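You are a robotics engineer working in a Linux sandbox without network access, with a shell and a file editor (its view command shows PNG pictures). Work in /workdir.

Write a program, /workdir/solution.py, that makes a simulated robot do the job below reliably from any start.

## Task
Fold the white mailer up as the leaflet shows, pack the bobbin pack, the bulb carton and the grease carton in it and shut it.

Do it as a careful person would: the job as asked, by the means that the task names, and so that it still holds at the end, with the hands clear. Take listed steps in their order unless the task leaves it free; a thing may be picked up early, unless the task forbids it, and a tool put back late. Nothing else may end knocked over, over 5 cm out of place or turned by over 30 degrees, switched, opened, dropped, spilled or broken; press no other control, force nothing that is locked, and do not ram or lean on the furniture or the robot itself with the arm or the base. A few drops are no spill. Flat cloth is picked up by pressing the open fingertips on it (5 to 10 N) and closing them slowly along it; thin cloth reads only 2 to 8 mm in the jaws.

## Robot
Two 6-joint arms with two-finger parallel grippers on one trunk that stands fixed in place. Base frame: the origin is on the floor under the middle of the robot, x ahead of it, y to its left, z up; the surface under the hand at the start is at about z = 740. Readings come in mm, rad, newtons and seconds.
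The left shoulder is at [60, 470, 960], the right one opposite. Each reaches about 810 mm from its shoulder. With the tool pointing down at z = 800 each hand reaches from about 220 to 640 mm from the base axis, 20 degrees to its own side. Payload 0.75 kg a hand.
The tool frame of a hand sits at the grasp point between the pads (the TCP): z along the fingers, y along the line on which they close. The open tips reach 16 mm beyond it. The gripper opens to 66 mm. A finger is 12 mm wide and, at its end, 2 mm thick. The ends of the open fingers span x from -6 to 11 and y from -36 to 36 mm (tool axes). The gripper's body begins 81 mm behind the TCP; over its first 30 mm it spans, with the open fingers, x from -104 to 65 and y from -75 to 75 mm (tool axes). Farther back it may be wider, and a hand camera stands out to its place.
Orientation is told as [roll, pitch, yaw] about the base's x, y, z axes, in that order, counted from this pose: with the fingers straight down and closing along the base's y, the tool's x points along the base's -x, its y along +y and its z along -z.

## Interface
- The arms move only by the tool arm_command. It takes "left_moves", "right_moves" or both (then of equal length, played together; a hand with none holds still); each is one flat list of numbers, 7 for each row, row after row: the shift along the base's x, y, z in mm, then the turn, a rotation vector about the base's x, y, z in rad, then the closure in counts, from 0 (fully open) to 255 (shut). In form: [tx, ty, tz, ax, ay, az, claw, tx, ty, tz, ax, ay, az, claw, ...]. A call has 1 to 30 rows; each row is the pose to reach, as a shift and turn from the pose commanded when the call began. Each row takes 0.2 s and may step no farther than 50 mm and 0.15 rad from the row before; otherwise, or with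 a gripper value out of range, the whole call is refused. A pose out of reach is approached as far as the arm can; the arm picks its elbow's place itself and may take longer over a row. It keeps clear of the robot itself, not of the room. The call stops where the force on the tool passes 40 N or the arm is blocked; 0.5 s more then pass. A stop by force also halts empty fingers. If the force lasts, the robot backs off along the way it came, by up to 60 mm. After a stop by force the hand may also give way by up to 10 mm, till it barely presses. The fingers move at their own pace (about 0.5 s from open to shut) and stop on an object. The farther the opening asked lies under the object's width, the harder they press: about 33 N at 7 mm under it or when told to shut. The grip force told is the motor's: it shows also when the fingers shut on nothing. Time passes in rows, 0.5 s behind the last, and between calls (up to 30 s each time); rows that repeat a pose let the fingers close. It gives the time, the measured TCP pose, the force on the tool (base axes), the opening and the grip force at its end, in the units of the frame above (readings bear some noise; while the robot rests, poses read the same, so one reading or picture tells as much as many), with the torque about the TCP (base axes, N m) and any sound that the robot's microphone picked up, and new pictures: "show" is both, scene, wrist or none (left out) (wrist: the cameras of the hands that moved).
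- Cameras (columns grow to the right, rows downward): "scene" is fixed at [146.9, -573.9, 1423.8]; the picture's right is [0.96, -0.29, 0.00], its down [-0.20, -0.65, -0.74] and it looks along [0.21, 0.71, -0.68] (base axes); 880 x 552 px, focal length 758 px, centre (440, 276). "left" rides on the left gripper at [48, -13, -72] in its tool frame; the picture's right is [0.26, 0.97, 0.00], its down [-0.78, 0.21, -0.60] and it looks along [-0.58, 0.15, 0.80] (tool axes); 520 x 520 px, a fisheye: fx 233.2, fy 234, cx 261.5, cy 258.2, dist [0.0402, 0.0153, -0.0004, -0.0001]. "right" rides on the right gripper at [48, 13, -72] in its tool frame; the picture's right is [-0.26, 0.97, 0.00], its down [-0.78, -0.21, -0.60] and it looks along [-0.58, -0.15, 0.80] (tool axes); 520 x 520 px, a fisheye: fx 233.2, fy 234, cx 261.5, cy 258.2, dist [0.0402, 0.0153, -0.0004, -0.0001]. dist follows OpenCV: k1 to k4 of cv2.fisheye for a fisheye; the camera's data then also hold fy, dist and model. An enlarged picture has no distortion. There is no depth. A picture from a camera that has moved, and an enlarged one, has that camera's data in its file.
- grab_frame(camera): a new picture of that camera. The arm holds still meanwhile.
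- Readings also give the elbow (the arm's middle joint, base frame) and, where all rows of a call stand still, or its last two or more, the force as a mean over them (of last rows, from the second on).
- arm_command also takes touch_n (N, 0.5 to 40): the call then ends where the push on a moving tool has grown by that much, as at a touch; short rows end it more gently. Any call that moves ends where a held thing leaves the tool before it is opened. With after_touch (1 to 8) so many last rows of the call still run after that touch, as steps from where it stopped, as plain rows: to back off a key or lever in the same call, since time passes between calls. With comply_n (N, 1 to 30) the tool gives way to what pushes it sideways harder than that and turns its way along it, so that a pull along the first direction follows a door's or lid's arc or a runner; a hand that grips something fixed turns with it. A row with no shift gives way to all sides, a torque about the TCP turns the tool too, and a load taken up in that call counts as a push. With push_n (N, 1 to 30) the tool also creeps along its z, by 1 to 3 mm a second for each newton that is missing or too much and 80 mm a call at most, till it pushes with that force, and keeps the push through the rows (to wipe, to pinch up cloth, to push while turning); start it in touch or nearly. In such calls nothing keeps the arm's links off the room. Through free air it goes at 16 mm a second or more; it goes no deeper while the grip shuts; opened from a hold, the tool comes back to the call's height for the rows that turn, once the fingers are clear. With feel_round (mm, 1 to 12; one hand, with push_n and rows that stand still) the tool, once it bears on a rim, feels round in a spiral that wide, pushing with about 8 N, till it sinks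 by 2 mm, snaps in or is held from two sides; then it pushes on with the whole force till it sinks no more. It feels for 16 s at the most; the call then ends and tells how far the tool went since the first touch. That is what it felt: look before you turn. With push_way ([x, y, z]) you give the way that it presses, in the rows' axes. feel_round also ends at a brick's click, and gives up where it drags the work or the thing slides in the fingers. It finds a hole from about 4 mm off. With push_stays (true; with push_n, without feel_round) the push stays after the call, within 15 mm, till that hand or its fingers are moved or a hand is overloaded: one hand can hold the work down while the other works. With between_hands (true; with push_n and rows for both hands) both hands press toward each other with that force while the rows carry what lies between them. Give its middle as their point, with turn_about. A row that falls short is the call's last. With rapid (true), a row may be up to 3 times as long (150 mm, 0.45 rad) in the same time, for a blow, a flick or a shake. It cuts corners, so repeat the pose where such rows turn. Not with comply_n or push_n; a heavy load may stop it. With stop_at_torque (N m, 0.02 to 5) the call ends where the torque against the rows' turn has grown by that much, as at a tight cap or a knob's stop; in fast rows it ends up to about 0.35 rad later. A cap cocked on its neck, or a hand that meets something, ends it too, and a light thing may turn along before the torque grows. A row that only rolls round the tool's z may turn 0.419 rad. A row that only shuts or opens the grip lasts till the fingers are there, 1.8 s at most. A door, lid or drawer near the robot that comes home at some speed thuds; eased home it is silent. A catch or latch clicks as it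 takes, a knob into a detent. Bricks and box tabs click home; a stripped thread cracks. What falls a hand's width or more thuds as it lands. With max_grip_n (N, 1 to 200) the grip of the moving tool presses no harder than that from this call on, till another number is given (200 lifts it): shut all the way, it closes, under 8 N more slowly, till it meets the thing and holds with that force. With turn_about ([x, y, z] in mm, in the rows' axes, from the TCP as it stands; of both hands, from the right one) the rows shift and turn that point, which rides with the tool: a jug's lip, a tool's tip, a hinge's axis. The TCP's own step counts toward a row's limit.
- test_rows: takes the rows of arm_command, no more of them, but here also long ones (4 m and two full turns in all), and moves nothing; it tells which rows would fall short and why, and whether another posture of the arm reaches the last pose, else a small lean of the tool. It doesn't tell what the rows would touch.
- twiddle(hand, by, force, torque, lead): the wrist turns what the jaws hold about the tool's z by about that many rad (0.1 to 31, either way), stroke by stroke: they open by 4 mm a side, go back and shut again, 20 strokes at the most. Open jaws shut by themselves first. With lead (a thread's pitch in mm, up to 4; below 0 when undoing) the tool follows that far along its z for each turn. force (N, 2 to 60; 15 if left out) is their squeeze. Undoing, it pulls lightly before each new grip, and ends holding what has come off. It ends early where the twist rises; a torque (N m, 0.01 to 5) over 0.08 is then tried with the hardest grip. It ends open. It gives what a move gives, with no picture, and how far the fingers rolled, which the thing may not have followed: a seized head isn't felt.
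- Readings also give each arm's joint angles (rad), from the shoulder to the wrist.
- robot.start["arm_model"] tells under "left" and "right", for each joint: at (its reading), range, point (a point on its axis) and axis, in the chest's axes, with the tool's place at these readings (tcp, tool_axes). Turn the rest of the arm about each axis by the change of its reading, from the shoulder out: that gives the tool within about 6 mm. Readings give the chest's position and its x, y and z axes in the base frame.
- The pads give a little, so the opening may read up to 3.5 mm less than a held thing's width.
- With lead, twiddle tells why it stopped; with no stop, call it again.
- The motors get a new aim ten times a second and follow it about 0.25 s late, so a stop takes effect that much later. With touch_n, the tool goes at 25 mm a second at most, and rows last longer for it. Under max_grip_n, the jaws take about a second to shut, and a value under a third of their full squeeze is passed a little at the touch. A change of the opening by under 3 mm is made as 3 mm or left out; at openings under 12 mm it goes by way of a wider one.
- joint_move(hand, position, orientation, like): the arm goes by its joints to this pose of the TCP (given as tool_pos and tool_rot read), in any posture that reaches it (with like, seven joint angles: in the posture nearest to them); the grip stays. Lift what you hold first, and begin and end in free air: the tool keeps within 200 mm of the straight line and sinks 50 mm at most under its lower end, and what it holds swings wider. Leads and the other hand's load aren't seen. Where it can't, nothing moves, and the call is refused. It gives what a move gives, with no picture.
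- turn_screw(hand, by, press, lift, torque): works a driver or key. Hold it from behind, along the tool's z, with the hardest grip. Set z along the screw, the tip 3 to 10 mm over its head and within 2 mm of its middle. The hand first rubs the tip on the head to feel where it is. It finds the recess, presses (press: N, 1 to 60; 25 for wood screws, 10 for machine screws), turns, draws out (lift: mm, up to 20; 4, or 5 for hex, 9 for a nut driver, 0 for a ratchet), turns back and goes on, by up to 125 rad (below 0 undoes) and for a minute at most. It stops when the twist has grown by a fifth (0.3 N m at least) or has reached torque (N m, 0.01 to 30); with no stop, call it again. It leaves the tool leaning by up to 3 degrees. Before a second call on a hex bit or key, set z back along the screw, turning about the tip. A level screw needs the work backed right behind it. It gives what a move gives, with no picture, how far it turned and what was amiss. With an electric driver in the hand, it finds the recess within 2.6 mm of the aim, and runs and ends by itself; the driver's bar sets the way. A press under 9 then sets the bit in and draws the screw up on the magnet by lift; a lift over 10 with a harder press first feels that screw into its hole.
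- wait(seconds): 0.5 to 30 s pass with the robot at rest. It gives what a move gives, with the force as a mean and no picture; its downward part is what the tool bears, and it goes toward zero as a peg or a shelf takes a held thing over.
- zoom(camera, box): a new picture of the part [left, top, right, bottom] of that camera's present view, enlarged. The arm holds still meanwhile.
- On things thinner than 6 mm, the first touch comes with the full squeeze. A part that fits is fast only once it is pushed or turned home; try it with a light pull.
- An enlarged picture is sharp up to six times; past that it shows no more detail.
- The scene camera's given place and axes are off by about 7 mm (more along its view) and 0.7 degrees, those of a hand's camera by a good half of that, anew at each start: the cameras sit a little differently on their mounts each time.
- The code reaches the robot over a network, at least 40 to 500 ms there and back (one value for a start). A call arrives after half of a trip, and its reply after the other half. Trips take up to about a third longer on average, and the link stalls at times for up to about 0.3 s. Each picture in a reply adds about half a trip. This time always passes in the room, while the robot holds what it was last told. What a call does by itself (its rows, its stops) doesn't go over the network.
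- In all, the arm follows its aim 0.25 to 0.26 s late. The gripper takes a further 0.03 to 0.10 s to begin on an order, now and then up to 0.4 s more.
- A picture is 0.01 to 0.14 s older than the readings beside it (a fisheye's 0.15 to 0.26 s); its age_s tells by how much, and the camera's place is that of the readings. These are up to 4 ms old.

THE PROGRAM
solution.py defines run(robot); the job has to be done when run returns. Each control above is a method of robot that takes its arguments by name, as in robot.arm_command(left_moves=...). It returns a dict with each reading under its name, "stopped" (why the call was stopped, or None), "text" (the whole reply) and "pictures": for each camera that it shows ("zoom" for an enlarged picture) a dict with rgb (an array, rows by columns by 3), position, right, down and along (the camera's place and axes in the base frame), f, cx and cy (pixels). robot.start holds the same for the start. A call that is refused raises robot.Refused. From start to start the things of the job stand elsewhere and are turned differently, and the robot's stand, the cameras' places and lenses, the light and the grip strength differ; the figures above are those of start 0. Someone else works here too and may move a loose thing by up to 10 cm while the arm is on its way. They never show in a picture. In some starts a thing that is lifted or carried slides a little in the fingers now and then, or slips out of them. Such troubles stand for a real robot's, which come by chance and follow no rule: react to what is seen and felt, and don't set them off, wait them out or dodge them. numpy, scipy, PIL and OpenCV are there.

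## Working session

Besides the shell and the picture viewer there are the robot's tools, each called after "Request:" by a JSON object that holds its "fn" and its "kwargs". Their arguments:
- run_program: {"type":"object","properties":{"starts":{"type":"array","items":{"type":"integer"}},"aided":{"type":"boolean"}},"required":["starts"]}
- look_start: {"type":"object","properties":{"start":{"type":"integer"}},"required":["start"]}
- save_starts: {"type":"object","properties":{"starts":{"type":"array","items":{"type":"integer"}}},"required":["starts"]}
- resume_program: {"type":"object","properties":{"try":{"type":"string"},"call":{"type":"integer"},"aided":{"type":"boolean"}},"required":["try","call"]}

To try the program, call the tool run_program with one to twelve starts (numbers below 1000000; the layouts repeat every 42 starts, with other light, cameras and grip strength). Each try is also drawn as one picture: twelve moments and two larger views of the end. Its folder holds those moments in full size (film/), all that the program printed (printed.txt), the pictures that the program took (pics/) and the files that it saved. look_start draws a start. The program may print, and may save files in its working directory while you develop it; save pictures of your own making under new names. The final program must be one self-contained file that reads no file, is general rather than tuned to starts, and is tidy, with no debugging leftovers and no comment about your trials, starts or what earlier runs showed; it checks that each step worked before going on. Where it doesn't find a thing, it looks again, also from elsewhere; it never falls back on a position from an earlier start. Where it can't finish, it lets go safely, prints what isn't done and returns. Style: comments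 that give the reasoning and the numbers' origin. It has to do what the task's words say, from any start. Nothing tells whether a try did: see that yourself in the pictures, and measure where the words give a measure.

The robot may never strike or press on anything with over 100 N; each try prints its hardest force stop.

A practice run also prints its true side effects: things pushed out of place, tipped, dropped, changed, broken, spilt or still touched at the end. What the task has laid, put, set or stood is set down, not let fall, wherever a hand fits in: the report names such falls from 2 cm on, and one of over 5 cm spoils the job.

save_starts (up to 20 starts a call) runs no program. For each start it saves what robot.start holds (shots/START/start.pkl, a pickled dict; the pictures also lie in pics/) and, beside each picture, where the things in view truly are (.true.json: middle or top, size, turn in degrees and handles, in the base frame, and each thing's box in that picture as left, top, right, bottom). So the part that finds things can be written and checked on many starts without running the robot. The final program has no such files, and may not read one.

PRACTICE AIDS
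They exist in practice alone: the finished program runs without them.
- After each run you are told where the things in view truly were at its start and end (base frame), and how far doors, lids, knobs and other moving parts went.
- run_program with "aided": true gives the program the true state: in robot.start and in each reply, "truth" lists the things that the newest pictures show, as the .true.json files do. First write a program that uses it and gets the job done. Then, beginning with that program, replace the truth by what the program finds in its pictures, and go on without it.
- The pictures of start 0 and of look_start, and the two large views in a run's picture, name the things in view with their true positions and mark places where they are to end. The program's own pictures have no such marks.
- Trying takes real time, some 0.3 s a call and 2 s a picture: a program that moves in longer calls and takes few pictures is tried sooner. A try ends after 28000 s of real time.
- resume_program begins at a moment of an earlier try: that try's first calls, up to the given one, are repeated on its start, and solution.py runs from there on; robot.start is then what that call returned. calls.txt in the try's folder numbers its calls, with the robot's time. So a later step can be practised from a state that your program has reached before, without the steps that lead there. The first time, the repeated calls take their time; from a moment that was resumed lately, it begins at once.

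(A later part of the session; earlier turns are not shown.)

```bash
cd /workdir && cat src/p4_room.py src/p5_cell.py
```

```text
# ---------------------------------------------------------------- the table and the cartons

CELL = 4
GROUND = np.stack(np.meshgrid(np.arange(120, 900, CELL), np.arange(-480, 620, CELL), TABLE, indexing="ij"), -1)[:, :, 0]
SLAB = (181, 838)                # the robot's own plate reaches this far forward and this high
BOARD = (35, 330)                # the leaflet leans back by so many degrees and is so tall


class Table:
    """The table's front and right edges and the foot of the leaflet, from views of the whole top."""

    def __init__(self, views, mailer):
        covered = cv2.dilate((panel_at(mailer.local(GROUND)[..., :2]) >= 0).astype(np.uint8), np.ones((7, 7)))
        charts = []
        for view in views:
            pixels = view.project(GROUND)
            red, green, blue = np.moveaxis(sample(view.rgb, pixels) + 0.01, 2, 0)
            seen = (sample(view.open, pixels) > 0) & (covered == 0)
            charts.append(np.where(seen, np.log(red * red / (green * blue)), np.nan))
        # The top's redness is above 0.4; floor and walls lie at least 0.12 lower, white paper 0.3 lower.
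        charts, xs, ys = np.array(charts), GROUND[:, 0, 0], GROUND[0, :, 1]
        self.right = self.edge(charts[:, (xs > mailer.site[0] - 50) & (xs < 700)].swapaxes(1, 2), ys, mailer.site[1])
        self.front = self.edge(charts[:, :, (ys > self.right + 15) & (ys < 350)], xs, mailer.site[0])
        self.find_leaflet(charts)

    @staticmethod
    def edge(charts, places, start):
        """Going down the charts' rows from `start`: the first that is table on one side only."""
        inner, outer = charts[:, 4:], charts[:, :-4]
        asked = (inner > 0.3) & np.isfinite(outer)
        share = ((inner - outer > 0.06) & asked).sum((0, 2)) / np.maximum(asked.sum((0, 2)), 40)
        rows = np.flatnonzero((share > 0.6) & (places[2:-2] < start))
        return places[2:-2][rows[rows > rows[-1] - 5]].mean() if len(rows) else places[0]

    def find_leaflet(self, charts):
        """Its foot is the longest straight border with table before it and paper behind it."""
        near, far = charts[:, :-4], charts[:, 4:]
        border = GROUND[2:-2][((near > 0.3) & (near < 1) & (far < 0.4 * near) & (far > -0.15)).any(0)]
        border = border[border[:, 1] > self.right]
        votes = []
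        for yaw in range(-45, 46):
            counts = np.convolve(np.histogram(border @ about(Z, yaw)[:, 0], np.arange(0, 1200, 4))[0], np.ones(3), "same")
            votes.append((counts.max(), yaw, 4 * counts.argmax() + 2))
        count, yaw, far = max(votes)
        self.board = np.zeros((0, 3))
        self.foot = None
        if count > 100:                  # three cells deep and over 130 mm long
            back, along, _ = about(Z, yaw).T
            ends = np.percentile(border[np.abs(border @ back - far) < 6] @ along, (1, 99)) + (-8, 8)
            self.foot = back, along, far, ends
            self.board = np.array([back * (far + up * sin(BOARD[0])) + along * s + Z * (TABLE + up * cos(BOARD[0]))
                                   for s in np.arange(*ends, 10) for up in range(0, BOARD[1], 10)])

    def before_leaflet(self, points):
        """How far points on the table are from the leaflet and the stand behind it."""
        if self.foot is None:
            return np.full(points.shape[:-1], 1000.0)
        back, along, far, ends = self.foot
        return np.maximum(far - points @ back, np.maximum(ends[0] - points @ along, points @ along - ends[1]))

    def margin(self, points):
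        """How far points on the table are from its edges and from the leaflet."""
        return np.minimum(self.before_leaflet(points),
                          np.minimum(points[..., 0] - max(self.front, SLAB[0]), points[..., 1] - self.right))


# name: (width, length, height), and the test for its print in a balanced picture
CARTONS = {
    "bobbin pack": ((48, 70, 17), lambda r, g, b: (b > 1.25 * r) & (b > 1.08 * g)),
    "grease carton": ((28, 80, 20), lambda r, g, b: (g > 1.12 * r) & (g > 1.02 * b)),
    "bulb carton": ((26, 62, 26), lambda r, g, b: r * r > 2.8 * g * b),
}
CUBE = np.array([(x, y, z) for x in (-0.5, 0.5) for y in (-0.5, 0.5) for z in (0, 1)])
COMPASS = np.array([(cos(a), sin(a)) for a in range(0, 360, 60)])
Spot = namedtuple("Spot", "view camera middle scale corner score shown")


class Carton(namedtuple("Carton", "name x y yaw size floor", defaults=[TABLE])):
    """A carton as it lies; `size` is its extent across (the way of `yaw`), along and up."""

    def world(self, points):
        return points * self.size @ about(Z, self.yaw).T + (self.x, self.y, self.floor)

    def cloud(self):
        steps = [np.linspace(0, 1, 2 + int(length / 7)) for length in self.size]
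        return self.world(np.stack(np.meshgrid(*steps), -1).reshape(-1, 3) - (0.5, 0.5, 0))


def printed(view, name):
    return CARTONS[name][1](*np.moveaxis(view.rgb, 2, 0)) & (view.rgb.max(2) > 0.12) & (view.open > 0)


def spot_carton(view, name, floor):
    """A carton's rough place in one view, and a cut-out that tells how much each pixel speaks for it."""
    size, own = CARTONS[name][0], printed(view, name)
    count, labels, stats, middles = cv2.connectedComponentsWithStats(cv2.dilate(own.astype(np.uint8), np.ones((7, 7))))
    areas = np.bincount(labels[own], minlength=count)
    for k in np.argsort(-areas)[:3]:
        middle = view.on_plane(middles[k], floor + size[2] / 2)
        scale = view.picture["f"] / np.linalg.norm(middle - view.camera()[0])      # pixels per mm
        if 150 < middle[0] < 850 and areas[k] > max(25, 0.12 * size[0] * size[1] * scale ** 2):
            break
    else:
        return None
    low, high = (np.clip(middles[k] + way * 85 * scale, 0, 520).astype(int) for way in (-1, 1))
    cut = np.s_[low[1]:high[1], low[0]:high[0]]
    rgb, shown = view.rgb[cut] + 0.01, view.open[cut] > 0
    tint = np.log(rgb[..., ::2] / rgb[..., 1:2])
    tan = shown & (view.kind[cut] < 0) & ~own[cut]
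    score = np.where((view.hue[cut] < 0.07) & (rgb[..., 1] > 0.55), 0.6, 0)          # the label
    if tan.any():
        score[np.linalg.norm(tint - np.median(tint[tan], axis=0), axis=2) < 0.12] = -1      # the table, lit or shaded
    cv2.fillConvexPoly(score, cv2.convexHull(np.argwhere((own & (labels == k))[cut])[:, ::-1].astype(np.int32)), 0.6)
    for other in CARTONS:
        score[printed(view, other)[cut]] = 1 if other == name else -1
    score = cv2.morphologyEx(score, cv2.MORPH_CLOSE, np.ones((5, 5)))                # print blurs into tan at its rims
    return Spot(view, view.camera(), middle, scale, low, (score * shown).astype(np.float32), shown)


def fit_carton(views, name, floor=TABLE):
    """Lay a carton's outline over its pixels in each view. Gives it, and how well it fits (1 at best), or None."""
    spots = [spot for spot in (spot_carton(view, name, floor) for view in views) if spot]
    if not spots:
        return None
    middle = max(spots, key=lambda spot: (spot.score == 1).sum()).middle
    spots = [spot for spot in spots if np.linalg.norm(spot.middle - middle) < 50]

    def covered(place, lying):
        """The score and the area inside the outline, in square mm."""
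        corners, total = Carton(name, *place, lying, floor).world(CUBE), np.zeros(2)
        for spot in spots:
            inside = np.zeros(spot.score.shape, np.uint8)
            hull = cv2.convexHull(((spot.view.project(corners, spot.camera) - spot.corner) * 16).astype(np.int32))
            cv2.fillConvexPoly(inside, hull, 255, cv2.LINE_AA, 4)
            total += vec(np.vdot(inside, spot.score), inside.sum()) / 255 / spot.scale ** 2
        return total

    fits = []
    # A carton that has fallen may lie on its side; its broad face is the likelier.
    for odds, order in ((1, (0, 1, 2)), (0.88, (2, 1, 0))):
        lying = vec(*CARTONS[name][0])[list(order)]
        place = max(((middle[0] + dx, middle[1] + dy, yaw) for dx, dy in [(0, 0), *(7 * COMPASS)]
                     for yaw in range(0, 180, 15)), key=lambda place: covered(place, lying)[0])
        simplex = place + np.vstack([np.zeros(3), np.diag([4, 4, 8])])
        fit = minimize(lambda place: -covered(place, lying)[0], place, method="Nelder-Mead",
                       options={"initial_simplex": simplex, "xatol": 0.3, "fatol": 3})
        fits.append((-odds * fit.fun, Carton(name, *fit.x, lying, floor), -fit.fun / covered(fit.x, lying)[1]))
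    return max(fits, key=lambda fit: fit[0])[1:]


# ---------------------------------------------------------------- getting about and looking

LOOKOUTS = [(260, -100), (130, -220), (380, -60)]


def hand_of(side):
    return HANDS[side == RIGHT]


def side_of(hand):
    return RIGHT if hand == "right" else LEFT


class Cell:
    """The robot with all that it knows of the room, and moves that keep clear of it."""

    def __init__(self, robot):
        self.robot, self.rig = robot, Rig(robot)
        self.arms = self.rig.arms
        self.box = self.table = None
        self.cartons, self.sittings = {}, []

    def gauge(self, hand, without=(), load=None, mailer=None):
        """A function of joint angles and gap: the room that is left round that arm, in mm.

        The need grows from nothing at the fingertips to 14 mm at the hand's body. `load` is a held thing, in tool axes.
        """
        arm, other = self.arms[hand], self.arms[hand_of(-side_of(hand))]
        things = {**self.cartons, "mailer": mailer or self.box}
        clouds = [thing.cloud() for name, thing in things.items() if thing and name not in without]
        tree = cKDTree(np.vstack([vec(0, 0, 0), *clouds, *([self.table.board] if self.table else [])]))
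        partner = hand_pieces(*other.pose(), other.width) + [BALL + point for point in other.links(other.q)]
        partner = cKDTree(np.zeros((1, 3)) if "partner" in without else np.vstack(partner))

        def room(q, gap):
            tip, rot = arm.pose(q)
            own = np.vstack(hand_pieces(0, np.eye(3), gap) + ([] if load is None else [load]))
            points = np.vstack([own @ rot.T + tip, arm.links(q)[12:]])
            need = np.r_[np.clip(-0.13 * own[:, 2] - 1, 0, 14), [55] * 8]
            slab = points[:, ::2] - SLAB
            free = np.minimum.reduce([tree.query(points, distance_upper_bound=90)[0], points[:, 2] - TABLE + 4,
                                      partner.query(points, distance_upper_bound=110)[0] - 12,
                                      np.linalg.norm(slab.clip(0), axis=1) + slab.max(1).clip(None, 0)])
            return (free - need).min()
        return room

    def ease(self, hand, goals, room):
        """The least room along some goals; nearness to a stretched arm, a straight wrist or a joint's end counts too."""
        arm, least = self.arms[hand], np.inf
        for goal in goals:
            try:
                q = arm.angles(goal.tip, goal.rot)
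            except Unfinished:
                return -np.inf
            joints = min(q[4] - 0.25, (q - arm.limits[:, 0]).min(), (arm.limits[:, 1] - q).min())
            least = min(least, (REACH + 10 - arm.span(q)) / 2, 60 * joints, room(q, goal.gap))
        return least

    def here(self, hand):
        arm = self.arms[hand]
        return Goal(*arm.pose(arm.aim), arm.gap)

    def travel(self, hand, goal, without=(), load=None, pace=28):
        """Take a hand through free air to a goal, by the shortest of some detours that leaves room."""
        arm, room, aside = self.arms[hand], self.gauge(hand, without, load), -side_of(hand) * Y
        ends = [(arm.aim, self.here(hand)), (arm.angles(goal.tip, goal.rot), goal)]
        tight = [room(q, end.gap) for q, end in ends]

        def spare(a, b):
            """Room beyond the 8 mm wanted on the way, or beyond what the ends themselves have."""
            rows, straight = arm.cut(*a, *b, 12)
            return min(room(q, gap) + 1 - min(8, *(t + 60 * np.abs(q - end[0]).sum() for t, end in zip(tight, ends)))
                       for q, gap, _ in arm.leg(*a, *b, int(rows) + 1, straight))

        def exits(q, end):
            back, found = -end.rot[:, 2], [(0, (q, end))]
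            for way in (40 * Z, 100 * Z, 200 * Z, 80 * back, 80 * back + 120 * Z, 120 * aside + 60 * Z,
                        100 * aside - 80 * X + 120 * Z, 150 * aside - 60 * X + 240 * Z):
                moved = end._replace(tip=end.tip + way)
                if self.ease(hand, [moved], room) > 0:
                    found.append((np.linalg.norm(way), (arm.angles(moved.tip, moved.rot), moved)))
            return found

        best, known = (spare(*ends), []), {}
        if best[0] < 0:
            outs, ins = exits(*ends[0]), exits(*ends[1])
            for _, i, k in sorted((a[0] + b[0], i, k) for i, a in enumerate(outs) for k, b in enumerate(ins))[1:]:
                out, into = outs[i][1], ins[k][1]
                for key, leg in (((0, i), (ends[0], out)), ((1, k), (into, ends[1]))):
                    if key not in known:
                        known[key] = spare(*leg)
                least = min(known[0, i], known[1, k])
                if least > best[0]:
                    best = max(best, (min(least, spare(out, into)), [out[1], into[1]]), key=lambda way: way[0])
                if best[0] >= 0:
                    break
        if best[0] < -9:
            raise Unfinished(f"the {hand} hand has no free way to {np.round(goal.tip)}")
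        if not self.rig.move(**{hand: best[1] + [goal]}, pace=pace):
            if load is None:
                raise Unfinished(f"the {hand} hand was stopped on its way: {self.rig.reply['stopped']}")

    def withdraw(self, hand, height=190):
        """Out of the other hand's way, on its own side."""
        side = side_of(hand)
        self.travel(hand, Goal(vec(330, 60 - side * 320, TABLE + height), leaning(-90 * side, 12, 180), 66))

    # Goals below are tuples (tip, axes, gap[, push]) in the mailer's own frame.

    def fly(self, hand, goal, **options):
        self.travel(hand, self.box.goal(*goal), **options)

    def go(self, hand, *goals, **options):
        return self.rig.move(**{hand: [self.box.goal(*goal) for goal in goals]}, **options)

    def settle(self, hand, goal):
        self.rig.settle(**{hand: self.box.goal(*goal)})

    def at(self, hand):
        return self.box.local(self.arms[hand].pose()[0])

    def axes(self, hand):
        return self.box.rot.T @ self.arms[hand].pose()[1]

    def choose(self, hand, paths, without=(), enough=4):
        """The first of some paths that leaves enough room, else the roomiest."""
        room = self.gauge(hand, without)
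        return max(paths, key=lambda path: min(enough, self.ease(hand, [self.box.goal(*g) for g in path], room)))

    def sweep(self, paths, chunk=3, pace=6, most=14):
        """Follow paths against a load, in short pieces; what a soft arm falls short by is added to the next piece."""
        bias = {hand: np.zeros(3) for hand in paths}
        for first in range(0, max(map(len, paths.values())), chunk):
            pieces = {hand: path[first:first + chunk] for hand, path in paths.items()}
            self.rig.move(**{hand: [self.box.goal(g[0] + bias[hand], *g[1:]) for g in piece]
                             for hand, piece in pieces.items()}, pace=pace, touching=True)
            for hand, piece in pieces.items():
                bias[hand] += 0.7 * (piece[-1][0] - self.at(hand))
                bias[hand] *= min(1, most / np.linalg.norm(bias[hand]))

    def lookout(self, y=(260, -100), leans=(0, 32)):
        """Views of the whole table from high up, first down at its front edge, then ahead at the leaflet."""
        views = []
        for lean in leans:
            for hand, across in zip(HANDS, y):
                self.travel(hand, Goal(vec(300, across, 1050), leaning(180, lean, 180), 0))
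            views += [self.rig.look(hand) for hand in HANDS]
        return views

    def viewpoints(self, hand, count):
        """Poses that show the blank with the joints set as differently as can be."""
        arm, room, options = self.arms[hand], self.gauge(hand), []
        target = self.box.world((0, 50, 0))
        if hand == "right":
            target[1] = min(target[1], 130)
        for azimuth, lean in [(0, 0)] + [(a, lean) for lean in (22, 42) for a in range(0, 360, 30)]:
            for camera in range(0, 360, 45):
                rot = leaning(azimuth, lean, camera)
                sight = rot @ unit((-0.3, 0, 1))         # between the camera's axis and the fingers
                for height in (180, 250) if sight[2] < -0.6 else ():
                    goal = Goal(target + sight * height / sight[2] - rot @ (arm.lens[0] - TIP), rot, 66)
                    if goal.tip[2] > TABLE + 70 and self.ease(hand, [goal], lambda q, gap: room(q, gap) - 30) > 8:
                        options.append((arm.angles(goal.tip, rot), goal))
                        break
        options = [(q, goal) for q, goal in options if abs(q[3]) < 2.2]
        if not options:
            return []
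        spread = np.array([q for q, _ in options]) * (3, 3, 3, 1, 2, 0.7)
        picks = [np.linalg.norm(spread - spread.mean(0), axis=1).argmin()]
        while len(picks) < min(count, len(spread)):
            picks.append(np.linalg.norm(spread[:, None] - spread[picks], axis=2).min(1).argmax())
        return [options[k][1] for k in sorted(picks, key=lambda k: spread[k, 5])]

    def sit(self, view, wobble):
        """Add a picture of the flat blank to those that the arms are calibrated by."""
        fit = locate([view], self.box, 36, 6, loose=FLAT, wobble=wobble)
        good = fit.hits.sum() > max(50, 0.6 * fit.tries.sum())
        if good:
            self.sittings[-1][1].extend(fit.matches)
        return good

    def portray(self, count):
        """Picture the flat blank from all sides with both hands, and calibrate the arms anew."""
        for hand in HANDS:
            self.withdraw(hand_of(-side_of(hand)))
            for goal in self.viewpoints(hand, count):
                self.travel(hand, goal)
                self.sit(self.rig.look(hand), 2)
            whites = [view.white for _, matches in self.sittings for view, *_ in matches if view.arm.name == hand]
            self.arms[hand].white = np.median(whites, axis=0) if whites else None
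        self.box, self.blur = calibrate(self.arms, self.sittings)

    def survey(self):
        """Find the blank, calibrate the arms on it, and map the table and the cartons."""
        for across in LOOKOUTS:
            views = self.lookout(across)
            fit = max((locate([view], Mailer(380, 190, -90), 180, 180, loose=FLAT, wobble=3) for view in views[:3]), key=merit)
            if merit(fit) > 50:
                break
        else:
            raise Unfinished("the flat mailer is not in sight")
        self.box = Mailer(*fit.mailer.site)
        self.sittings.append((self.box, []))
        for view in views:
            self.sit(view, 3)
        self.box, _ = calibrate(self.arms, self.sittings)
        self.table = Table(views, self.box)
        self.portray(7)
        self.table = Table(views, self.box)
        self.find_cartons(CARTONS, views)

    def find_cartons(self, names, views=()):
        """Find cartons on the table, in the given views or else in new ones from several places."""
        missing = list(names)
        for across in (None, *LOOKOUTS):
            views = self.lookout(across) if across else views
            for name in list(missing):
                found = fit_carton(views, name)
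                if found and found[1] > 0.4:
                    self.cartons[name] = found[0]
                    missing.remove(name)
            if not missing:
                return
        raise Unfinished(f"the {missing[0]} is not in sight")
```

```bash
cd /workdir && cat src/p6_hands.py dev/d2.py dev/r.py tmp/lib2.py tmp/t14.py
```

```text
# ---------------------------------------------------------------- handling the mailer and the cartons

def posed(row, side=RIGHT):
    """A goal from (x, y, z, azimuth, lean, camera, gap), which are given for the mailer's right side."""
    x, y, z, azimuth, lean, camera, gap = row
    if side == LEFT:
        x, azimuth, camera = -x, 180 - azimuth, 180 - camera
    return vec(x, y, z), leaning(azimuth, lean, camera), gap


def backed(goal, distance):
    """The goal drawn back along its fingers."""
    return goal[0] - distance * goal[1][:, 2], goal[1], goal[2]


def raised(goal, height):
    return goal[0] + height * Z, goal[1], goal[2]


def across(rot, toward):
    """The fingers' closing line, signed to point toward a side."""
    return rot[:, 1] * np.sign(rot[:, 1] @ toward)


def spoke(angle):
    """The way a wall on the back crease points when it is folded so far."""
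    return vec(0, cos(angle), sin(angle))


def handle(side, gap=0, push=0, roll=0, up=0):
    """The pinch on the front wall by the hand of `side`; `roll` tips the mailer about that side's bottom edge."""
    tip, rot, _ = posed((32, -57, 39, -2, 35, 180, 0), side)
    edge, tipped = vec(side * 83, 0, 0), about(Y, side * roll)
    return edge + tipped @ (tip - edge) + up * Z, tipped @ rot, gap, -push * Z


PACKING_LEAN = 17
GRIP = 20


class Hands(Cell):
    """Ways to watch, hold and move the mailer and the cartons."""

    def see(self, *hands, loose=()):
        views = [self.rig.look(hand) for hand in hands]
        self.box = fit_mailer(views, self.box, loose).mailer

    def expect(self, folds):
        self.box = self.box.bent(folds)

    def hold(self, hand, spot, rot, force, favour=None):
        """Press the card down with both open fingertips; the torque tells how the two share the load."""
        spot, arm = vec(*spot, CARD - 1), self.arms[hand]
        self.fly(hand, (spot + 12 * Z, rot, 66))
        self.go(hand, (spot, rot, 66), (spot, rot, 66, -force * Z), pace=4, touching=True, max_grip_n=200)
        axis = unit(np.cross(rot[:, 1], Z))
        sense = 0 if favour is None else np.sign(np.cross(favour, Z) @ axis)
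        tilt, step, last = 0, 0.8, 0
        for _ in range(8):
            torque = vec(*self.rig.reply[hand + "_torque"]) @ self.box.rot @ axis
            share = torque / max(arm.force[2], 5) / 0.033
            step /= 2 if share * last < 0 else 1
            if abs(share) < 0.45 or (step < 0.5 and share * sense > 0) or step < 0.15:
                break
            last, tilt = share, tilt + step * np.sign(share)
            self.go(hand, (spot, about(axis, tilt) @ rot, 66, -force * Z), touching=True)
        return about(axis, tilt) @ rot

    def unhold(self, hand, height=30):
        tip, rot = self.arms[hand].pose()
        self.rig.move(**{hand: [Goal(tip + up * Z, rot, self.arms[hand].gap) for up in (8, height)]}, pace=8)

    def route(self, site):
        """Sites on the way to a site, each drawn back as far as it takes to miss the leaflet."""
        sites = np.linspace(self.box.site, site, 3 + int(np.abs((site - self.box.site) / (25, 25, 8)).max()))
        wanted = min(12, self.table.before_leaflet(self.low_outline(self.box)).min())
        for between in sites[1:-1]:
            while self.table.before_leaflet(self.low_outline(self.box.at(between))).min() < wanted:
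                between[0] -= 3
        return sites

    @staticmethod
    def low_outline(mailer):
        points = mailer.outline()
        return points[points[:, 2] < TABLE + 30]

    def drag(self, hand, spot, rots, site, force=20):
        """Slide the mailer under two fingertips, which grip card (0.65) better than card grips the table (0.4)."""
        arm, room = self.arms[hand], self.gauge(hand, ["mailer"])
        for _ in range(4):
            if np.abs((self.box.site - site) / (7, 10, 4)).max() < 1:
                return
            rot = max(rots, key=lambda rot: min(15, self.ease_along(hand, (vec(*spot, 20), rot, 66), site, room)))
            self.fly(hand, (vec(*spot, 55), rot, 66))
            self.see(hand)
            rot = self.hold(hand, spot, rot, force)
            goal = (self.at(hand) * (1, 1, 0) + (CARD - 1) * Z, rot, 66, -force * Z)
            path = [self.box.at(between).goal(*goal) for between in self.route(site)]
            pulls = [0.4 * force * (b.tip - a.tip) / max(np.linalg.norm(b.tip - a.tip), 5) for a, b in zip(path, path[1:])]
            path = [step._replace(push=step.push + pull) for step, pull in zip(path, pulls[:1] + pulls)]
            self.rig.move(**{hand: path}, pace=8, touching=True)
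            last = path[-1]
            for _ in range(4):
                miss = (path[-1].tip - arm.pose()[0]) * (1, 1, 0)
                if np.linalg.norm(miss) < 3:
                    break
                last = last._replace(tip=last.tip + 0.8 * miss)
                self.rig.move(**{hand: last}, pace=8, touching=True)
            self.box = self.box.at(site)
            self.go(hand, (self.at(hand) * (1, 1, 0) + (CARD - 1) * Z, *goal[1:]), touching=True)
            self.unhold(hand, 50)
            self.see(hand)
        if np.abs((self.box.site - site) / (7, 10, 4)).max() > 2:
            raise Unfinished("the mailer does not slide to where the hands can work on it")

    def ease_along(self, hand, goal, site, room):
        """The room for a hand that rides on the mailer to a site; none if its wrist would have to unwind."""
        goals = [self.box.at(between).goal(*goal) for between in self.route(site)]
        least = self.ease(hand, goals, room)
        if least > -np.inf and np.abs(np.diff([self.arms[hand].angles(*g[:2]) for g in goals], axis=0)).max() > 1:
            return -np.inf
        return least

    def grab(self, side):
        """Pinch the front wall."""
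        hand = hand_of(side)
        self.fly(hand, backed(handle(side, 30), 45))
        self.see(hand)
        self.go(hand, backed(handle(side, 30), 45), handle(side, 30), pace=10, max_grip_n=200)
        self.settle(hand, handle(side, 30))
        self.go(hand, *[handle(side)] * 3, touching=True)
        if not 1 < self.arms[hand].width < 6:
            raise Unfinished("the front wall is not between the fingers")

    def carry(self, side, site, up=4):
        """Move the pinched mailer to a site, just off the table."""
        hand = hand_of(side)
        self.go(hand, handle(side, up=up), pace=8, touching=True)
        self.box = self.box.at(site)
        self.go(hand, handle(side, up=up), pace=10, touching=True)

    def let_go(self, side):
        hand = hand_of(side)
        self.go(hand, handle(side), touching=True)
        self.go(hand, handle(side, 30), handle(side, 30), backed(handle(side, 30), 45), pace=12)

    # A grasp is (lean, end, camera): the hand leans along the carton toward one end, its camera up (1) or down (-1).

    @staticmethod
    def grasp_goal(carton, grasp, gap=0, up=0):
        lean, end, camera = grasp
        way = carton.yaw + 90 * end
        height = carton.floor + max(7, carton.size[2] / 2 - 1) + up
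        return Goal(vec(carton.x, carton.y, height), leaning(way, lean, way + 90 + 90 * camera), gap)

    def grasp_ease(self, hand, carton, grasp, room):
        return self.ease(hand, [self.grasp_goal(carton, grasp, carton.size[0] + 14, up) for up in (0, 25, 70)], room)

    def pick(self, hand, name, grasp):
        """Take a carton up. False if it has moved or did not come along; its place is then looked up anew."""
        carton, arm = self.cartons[name], self.arms[hand]
        self.travel(hand, self.grasp_goal(carton, grasp, 66, 60))
        found = fit_carton([self.rig.look(hand)], name, carton.floor)
        if not found or found[1] < 0.45:
            self.find_cartons([name])
            return False
        twist = (found[0].yaw - carton.yaw + 90) % 180 - 90
        moved = np.hypot(found[0].x - carton.x, found[0].y - carton.y) > 15 or abs(twist) > 15
        turned_over = any(found[0].size != carton.size)
        self.cartons[name] = carton = found[0]._replace(yaw=carton.yaw + twist)
        if moved or turned_over:
            return False
        room = self.gauge(hand, [name])
        gap = max((min(66, carton.size[0] + extra) for extra in (26, 20, 14, 10)),
                  key=lambda gap: min(4, self.ease(hand, [self.grasp_goal(carton, grasp, gap)], room)))
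        above, down = (self.grasp_goal(carton, grasp, gap, up) for up in (carton.size[2] / 2 + 10, 0))
        self.rig.move(**{hand: above}, max_grip_n=GRIP)
        self.rig.settle(within=1.5, **{hand: above})
        self.rig.move(**{hand: down}, pace=8)
        self.rig.move(**{hand: [down._replace(gap=0)] * 5})
        if self.holds(hand, carton):
            self.rig.move(**{hand: self.grasp_goal(carton, grasp, 0, 12)}, pace=6)
        if self.holds(hand, carton):
            return True
        self.rig.move(**{hand: [self.here(hand)._replace(gap=gap)] * 2 + [self.grasp_goal(carton, grasp, gap, 60)]})
        return False

    def holds(self, hand, carton):
        return abs(self.arms[hand].width - carton.size[0] + 1) < 4

    def put(self, hand, name, grasp, approach, goal):
        """Bring the held carton over the goal and set it down there. False if it was lost on the way."""
        carton, arm = self.cartons[name], self.arms[hand]
        held = self.grasp_goal(carton, grasp)
        self.travel(hand, approach, without=[name], load=(carton.cloud() - held.tip) @ held.rot, pace=18)
        way = unit(approach.tip - goal.tip)
        near = goal._replace(tip=goal.tip + 18 * way)
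        if self.holds(hand, carton):
            self.rig.move(**{hand: near}, pace=10)
        if self.holds(hand, carton):
            self.rig.settle(within=1.5, **{hand: near})
            self.rig.move(**{hand: goal}, pace=6)
        arrived = self.holds(hand, carton)
        gap = carton.size[0] + 6
        self.rig.move(**{hand: [self.here(hand)._replace(gap=gap)] * 3 + [approach._replace(gap=gap)]}, pace=12)
        return arrived

    def shift(self, name, free, handy):
        """Move a carton to a place on the table that `free` allows, as near to the hand's shoulder as may be."""
        carton = self.cartons[name]
        places = np.array([(x, y, yaw) for x in range(230, 700, 15) for y in range(-340, 340, 15) for yaw in range(0, 360, 15)], float)
        turns = Rotation.from_euler("z", places[:, 2:], degrees=True).as_matrix()
        rim = np.array([(x, y, 0) for x in (-0.5, 0.5) for y in (-0.5, 0, 0.5)]) * carton.size
        rims = np.einsum("nij,kj->nki", turns, rim) + (places * (1, 1, 0) + TABLE * Z)[:, None]
        others = cKDTree(np.vstack([vec(0, 0, 0), *(c.cloud() for n, c in self.cartons.items() if n != name)]))
        spare = np.minimum.reduce([self.table.margin(rims) - 8, free(rims), others.query(rims)[0] - 24]).min(1)
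        places, turns, spare = places[spare > 0], turns[spare > 0], spare[spare > 0]
        options = []
        for hand in HANDS:
            room, shoulder = self.gauge(hand, [name]), self.arms[hand].points[1]
            for grasp in [(lean, end, camera) for end in (1, -1)
                          for lean, camera in ((PACKING_LEAN, 1), (PACKING_LEAN, -1), (32, -1), (45, -1))]:
                ease = self.grasp_ease(hand, carton, grasp, room)
                if ease < -5:
                    continue
                span, later = (np.linalg.norm(places * (1, 1, 0) + (TABLE + 10 + 216 * cos(lean)) * Z - shoulder
                                              + grasp[1] * 216 * sin(lean) * turns[:, :, 1], axis=1)
                               for lean in (grasp[0], PACKING_LEAN))
                worth = 2 * np.minimum(spare, 15) - 0.3 * (later - 560).clip(0, 100) - 0.02 * later - 0.1 * grasp[0]
                worth += 6 * min(ease, 3) + (4 if hand == "right" else 0) - 1000 * (span > REACH)
                options += [(worth[k], hand, grasp, room, carton._replace(x=places[k, 0], y=places[k, 1], yaw=places[k, 2],
                                                                          floor=TABLE))
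                            for k in np.argsort(-worth)[:60] if span[k] < REACH]
        fallback = None
        for _, hand, grasp, room, there in sorted(options, key=lambda option: -option[0]):
            if self.grasp_ease(hand, there, grasp, room) > 2:
                fallback = fallback or (hand, grasp, there)
                if handy(there):
                    break
        else:
            if not fallback:
                return False
            hand, grasp, there = fallback
        if self.pick(hand, name, grasp):
            if self.put(hand, name, grasp, self.grasp_goal(there, grasp, 0, 40), self.grasp_goal(there, grasp, 0, 0.5)):
                self.cartons[name] = there
            else:
                self.find_cartons([name])
        return True


import pickle, os, time
np.set_printoptions(precision=1, suppress=True, linewidth=160)
TN={'front':'front wall','back':'back wall','lid':'lid','flap':'tuck flap'}
for _s,_w in((-1,'left'),(1,'right')):
    for _k,_n in (('front ear','front ear'),('back ear','back ear'),('outer','outer wall'),('top','wall top'),('inner','inner wall'),('wing','lid wing')): TN[_k,_s]=_w+' '+_n
def sh(k): return k if isinstance(k,str) else ''.join(w[0] for w in k[0].split())+'LR'[k[1]>0]
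class Counted:
    def __init__(s,robot,n): s.r,s.n,s.truth,s.log=robot,n,{},[]; s.note(robot.start)
    def note(s,r):
        for t in r.get('truth') or []: s.truth[t['name']]=t
    def __getattr__(s,k):
        f=getattr(s.r,k)
        if k in('start','Refused'): return f
        def g(**kw):
            s.n+=1; r=f(**kw); s.note(r)
            if r.get('stopped') or r.get('heard') or 'out of reach' in r['text']: print(f"  !{s.n} {(r.get('stopped') or '')[:40]} {r.get('heard') or ''} {'reach' if 'out of reach' in r['text'] else ''}")
            if k=='arm_command':
                import sys; fr=sys._getframe(1)
                while fr.f_back and fr.f_code.co_name in('move','go','settle','fly','travel','sweep','<listcomp>'): fr=fr.f_back
                J=s.job; hs=[h for h in HANDS if h+'_moves' in kw]; J.rig.note(r); m=s.truth.get('white mailer')
                s.log.append(f"{s.n} {fr.f_code.co_name} "+' '.join(f"{h[0]}{J.at(h) if J.box else ''} g{J.arms[h].width:.0f} F{np.round(J.arms[h].force@(J.box.rot if J.box else np.eye(3)))}" for h in hs)+(f" {np.round(J.tsite()-J.box.site)} t{m['tilt']} "+J.tf() if m and J.box else ''))
            return r
        return g
class Dev(Job):
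    TRUTH=True; gauge_=None
    def tfolds(s): return {k:s.robot.truth['white mailer '+n]['now'] for k,n in TN.items() if 'white mailer '+n in s.robot.truth}
    def tf(s): return ' '.join(f'{sh(k)}{v:.0f}' for k,v in s.tfolds().items() if abs(v)>1.5)
    def tsite(s):
        t=s.robot.truth['white mailer']; site=vec(*t['centre'][:2],t['yaw'])
        if s.gauge_ is not None:
            a,b=Mailer(*s.gauge_[0]),Mailer(*s.gauge_[1]); site=vec(*b.world(a.local(vec(*site[:2],TABLE)))[:2],site[2]+b.site[2]-a.site[2])
        site[2]+=360*np.round((s.box.site[2]-site[2])/360); return site
    def portray(s,n):
        super().portray(n)
        if 'white mailer' in s.robot.truth: s.gauge_=None; s.gauge_=(s.tsite(),s.box.site); print('  cal',s.box.site,s.box.site-s.gauge_[0],round(s.blur,2),[len(m) for _,m in s.sittings])
    def see(s,*hands,**k):
        guess=s.box; n0=s.robot.n; look=s.rig.look; V=[]
        def rec(h):
            v=look(h); V.append((h,v.picture,{n:(a.q.copy(),a.width) for n,a in s.arms.items()})); return v
        s.rig.look=rec
        try: r=super().see(*hands,**k)
        finally: del s.rig.look
        if 'white mailer' not in s.robot.truth: return r
        import sys; tag=sys._getframe(1).f_code.co_name; T=s.tfolds(); ts=s.tsite()
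        s.dump.append(dict(tag=tag,n=n0,V=V,cal={h:(a.offsets,a.mount,a.white) for h,a in s.arms.items()},guess=(guess.site,guess.folds),k=k,true=(ts,T)))
        s.robot.log.append(f"{n0} SEE {tag} err {s.box.site-ts} "+' '.join(f'{sh(n)}{s.box.folds[n]:.0f}/{v:.0f}' for n,v in T.items() if abs(s.box.folds[n]-v)>4))
        if s.TRUTH: s.box=Mailer(*ts,{**guess.folds,**T})
        return r
def stages(robot,steps,resume=None,truth=True):
    J=Dev.__new__(Dev)
    if resume:
        d=pickle.load(open(resume,'rb')); robot=Counted(robot,d.pop('n')); robot.truth={**d.pop('truth'),**robot.truth}; J.rig=Rig.__new__(Rig); J.rig.robot=J.robot=robot; J.rig.reply=robot.start; J.rig.clicks=d.pop('clicks',0); J.arms=J.rig.arms={}
        for n,v in d.pop('arms').items(): J.arms[n]=Arm.__new__(Arm); J.arms[n].white={'left':vec(230,236,230),'right':vec(240,234,221)}[n]; J.arms[n].__dict__.update(v)
        b=d.pop('box'); J.box=Mailer(*b[0],b[1]); J.table=Table.__new__(Table); J.table.__dict__.update(d.pop('table')); J.cartons={n:Carton(*c) for n,c in d.pop('cartons').items()}; st=d.pop('start'); J.sittings=[]; J.__dict__.update(d)
    else: robot=Counted(robot,0); J.__init__(robot); st=robot.start
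    robot.job=J; J.dump=[]; J.TRUTH=truth; st={k:v for k,v in st.items()}
    try:
        for step in steps:
            name,*args=step if isinstance(step,tuple) else (step,); t0=time.time(); tag=name+''.join(map(str,args)); robot.log.append('== '+tag)
            getattr(J,name)(*args)
            d={k:v for k,v in J.__dict__.items() if k not in('rig','robot','arms','box','table','cartons','sittings','dump','TRUTH','fit')}
            pickle.dump(dict(d,n=robot.n,truth=robot.truth,start=st,arms={n:dict(a.__dict__) for n,a in J.arms.items()},box=(J.box.site,J.box.folds),table=J.table.__dict__,cartons={n:tuple(c) for n,c in J.cartons.items()}),open(tag+'.pkl','wb'))
            print('==',tag,robot.n,f'{time.time()-t0:.0f}s',np.round(J.box.site),J.tf())
    except Unfinished as e: print('UNFINISHED',robot.n,e,J.tf())
    finally:
        pickle.dump((st,J.dump),open('sees.pkl','wb')); open('log.txt','w').write('\n'.join(robot.log))
ALL=['survey','lay_out','start_back_wall','front_wall','lift_back_wall','press_back_wall','ears',('side_wall',1),('side_wall',-1),'pack_all','wings','prefold','shut']
def run(robot): stages(robot,ALL[9:],'/workdir/runs/089_start39/side_wall-1.pkl')
import sys,glob,json,pickle,time
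sys.path.insert(0,'/workdir/tmp')
for _f in sorted(glob.glob('/workdir/src/p[0-9]_*.py')): exec(compile(open(_f).read(),_f,'exec'))
from mosaic import mosaic
np.set_printoptions(precision=1, suppress=True, linewidth=170)
def start(n): return pickle.load(open(f'/workdir/shots/{n}/start.pkl','rb'))
def things(n): return {t['name']:t for k in('scene','left','right') for t in json.load(open(f'/workdir/shots/{n}/pics/000_{k}.true.json'))['things']}
def dots(im,uv,col,sc=1,r=1):
    for u in uv:
        if np.isfinite(u).all() and np.abs(u).max()<5000: cv2.circle(im,(int((u[0]+.5)*sc*16-8),int((u[1]+.5)*sc*16-8)),r*16,col,-1,cv2.LINE_AA,4)
def overlay(v,m,sc=1,cam=None):
    im=(v.rgb[:,:,::-1]*230).clip(0,255).astype('u1'); im[v.open==0,0]|=96; im=cv2.resize(im,None,fx=sc,fy=sc)
    cam=cam or v.camera(); E=seen_edges(v,cam,m); f,s,k=find_edges(v,cam,E,2); u=v.project(E.point,cam); dots(im,u[f],(0,200,0),sc); dots(im,u[~f],(0,0,255),sc); return im
def load_views(fn):
    st,D=pickle.load(open(fn,'rb')); arms={h:Arm(h,st) for h in HANDS}; V=[]
    for h,pic,S,truth in D:
        for n,s in S.items(): arms[n].q,arms[n].width=s[:2]
        v=View(pic,arms[h],arms.values()); v.truth={t['name']:t for t in truth}; v.lag=S[h][2]; V.append(v)
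    return st,arms,V
def tsite(T): t=T['white mailer']; return Mailer(*t['centre'][:2],t['yaw'])
def start_views(n):
    st=start(n); arms={h:Arm(h,st) for h in HANDS}; c=pickle.load(open('/workdir/tmp/startcal.pkl','rb'))[n]
    for h in HANDS: arms[h].offsets,arms[h].mount=c[0][h]
    return arms,[View(st['pictures'][h],arms[h],arms.values()) for h in HANDS],Mailer(*c[1])

import os
def calibrated(fn,arms,V):
    c=f'/workdir/runs/{fn}/cal.pkl'
    if not os.path.exists(c):
        m=tsite(V[0].truth); M=[locate([v],m,24,6,loose=FLAT,wobble=3).matches[0] for v in V]; m,rms=calibrate(arms,[(m,M)]); pickle.dump(({h:(a.offsets,a.mount) for h,a in arms.items()},m.site),open(c,'wb'))
    d,s=pickle.load(open(c,'rb'))
    for h in HANDS: arms[h].offsets,arms[h].mount=d[h]
    return Mailer(*s)
class FakeRobot:
    def __init__(s,n=39): s.start=start(n)
def fake(site,folds={},foot=560,front=238,right=-280,n=39):
    J=Job(FakeRobot(n)); J.box=Mailer(*site,folds); t=J.table=Table.__new__(Table); t.front,t.right=front,right; t.foot=(X,Y,foot,(-150,450))
    t.board=np.array([X*(foot+up*sin(35))+Y*s+Z*(TABLE+up*cos(35)) for s in range(-150,450,10) for up in range(0,330,10)])
    put(J,'left',Goal(vec(300,500,1000),leaning(0,0,180),66)); put(J,'right',Goal(vec(300,-500,1000),leaning(0,0,180),66)); return J
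def put(J,h,g):
    if not isinstance(g,Goal): g=J.box.goal(*g)
    a=J.arms[h]; a.q=a.aim=a.angles(g.tip,g.rot); a.width=a.gap=g.gap
def why(J,h,g,k=3,without=()):
    if not isinstance(g,Goal): g=J.box.goal(*g)
    a=J.arms[h]; o=J.arms[hand_of(-side_of(h))]
    try: q=a.angles(g.tip,g.rot)
    except Unfinished as e: return 'UNREACHABLE'
    names=['f+']*4+['f-']*4+['rail','d405','motor','eye']; P=hand_pieces(0,np.eye(3),g.gap); L=np.concatenate([[n]*len(p) for n,p in zip(names,P)]+[['arm']*8]); own=np.vstack(P)
    W=np.vstack([own@g.rot.T+g.tip,a.links(q)[12:]]); need=np.r_[np.clip(-.13*own[:,2]-1,0,14),[55]*8]; dep=np.r_[-own[:,2],[300]*8]; out=[]
    C={str(n):J.box.placed(FACE_POINT[m],np.full(m.sum(),i)) for i,n in enumerate(NAMES) for m in[panel_at(FACE_POINT[:,:2])==i] if m.any() and 'mailer' not in without}; C['leaf']=J.table.board; C.update({n:c.cloud() for n,c in J.cartons.items() if n not in without})
    D={n:cKDTree(c).query(W)[0] for n,c in C.items()}; D['table']=W[:,2]-TABLE+4; s=W[:,::2]-SLAB; D['slab']=np.linalg.norm(s.clip(0),axis=1)+s.max(1).clip(None,0)
    D['other']=cKDTree(np.vstack(hand_pieces(*o.pose(),o.width)+[BALL+p for p in o.links(o.q)])).query(W)[0]-12
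    for n,d in D.items():
        v=np.where(dep>14,d-need,99); i=v.argmin(); out.append((v[i],f"{L[i]}@{dep[i]:.0f}-{n}"))
    out+=[((REACH+10-a.span(q))/2,'span'),(60*(q[4]-.25),'q5'),(60*min((q-a.limits[:,0]).min(),(a.limits[:,1]-q).min()),'limit')]
    return ' | '.join(f"{n}:{v:.0f}" for v,n in sorted(out)[:k]).replace("'","").replace(', ',',')
def climb(f,x,step,n=250,seed=0):
    r=np.random.default_rng(seed); x=np.array(x,float); b=f(x); step=np.array(step,float)
    for i in range(n):
        y=x+step*r.normal(size=len(x))*(r.random(len(x))<.6)*(1-.85*i/n); v=f(y)
        if v>b: x,b=y,v
    return x,b
def gauge2(J,h,skip=14,without=()):
    a=J.arms[h]; o=J.arms[hand_of(-side_of(h))]
    tree=cKDTree(np.vstack([J.box.cloud(),J.table.board]+[c.cloud() for n,c in J.cartons.items() if n not in without]))
    partner=cKDTree(np.vstack(hand_pieces(*o.pose(),o.width)+[BALL+p for p in o.links(o.q)]))
    def room(q,gap):
        tip,rot=a.pose(q); own=np.vstack(hand_pieces(0,np.eye(3),gap)); own=own[own[:,2]<-skip]
        P=np.vstack([own@rot.T+tip,a.links(q)[12:]]); need=np.r_[np.clip(-.13*own[:,2]-1,0,14),[55]*8]; s=P[:,::2]-SLAB
        return (np.minimum.reduce([tree.query(P,distance_upper_bound=90)[0],P[:,2]-TABLE+4,partner.query(P,distance_upper_bound=110)[0]-12,np.linalg.norm(s.clip(0),axis=1)+s.max(1).clip(None,0)])-need).min()
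    return room
def load_sees(*runs):
    out=[]
    for run in runs:
      for d in sorted(glob.glob(f'/workdir/runs/{run}*')):
        if not os.path.exists(d+'/sees.pkl'): continue
        st,D=pickle.load(open(d+'/sees.pkl','rb'))
        for e in D:
            arms={h:Arm(h,st) for h in HANDS}; V=[]
            for h in HANDS:
                c=e['cal'][h]; arms[h].offsets,arms[h].mount=c[:2]; arms[h].white=c[2] if len(c)>2 else {'left':vec(230,236,230),'right':vec(240,234,221)}[h]
            for h,pic,S in e['V']:
                for n,s in S.items(): arms[n].q,arms[n].width=s
                V.append(View(pic,arms[h],arms.values()))
            e['V']=V; e['run']=d.split('/')[-1]; e['G']=Mailer(*e['guess'][0],e['guess'][1]); e['T']=Mailer(*e['true'][0],{**e['guess'][1],**e['true'][1]}); out.append(e)
    return out
def sh(k): return k if isinstance(k,str) else ''.join(w[0] for w in k[0].split())+'LR'[k[1]>0]
from lib2 import *
S=load_sees('084','085','086','087','089','091')
def score(V,m,reach=2):
    s=0
    for v in V:
        cam=v.camera(); f,sh_,k=find_edges(v,cam,seen_edges(v,cam,m),reach); s+=f.sum()-.55*len(f)
    return s
for e in S:
    t0=time.time(); f=fit_mailer(e['V'],e['T']); t1=time.time()-t0
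    out=''
    for n in e['k'].get('loose',{}):
        A=np.arange(-30,131,3); sc=np.array([score(e['V'],f.mailer.bent({n:a})) for a in A]); tr=e['T'].folds[n]
        near=np.abs(A-tr)<=12; out+=f" {sh(n)} {tr:.0f}:{A[sc.argmax()]} m{sc[near].max()-sc[~near].max():.0f}@{A[~near][sc[~near].argmax()]}"
    if out or f.hits.sum()<.6*f.tries.sum() or f.hits.sum()<60: print(e['run'][:3],e['n'],e['tag'][:10],''.join(v.arm.name[0] for v in e['V']),f"{f.hits.sum():.0f}/{f.tries.sum():.0f}",out)
print(t1)
```

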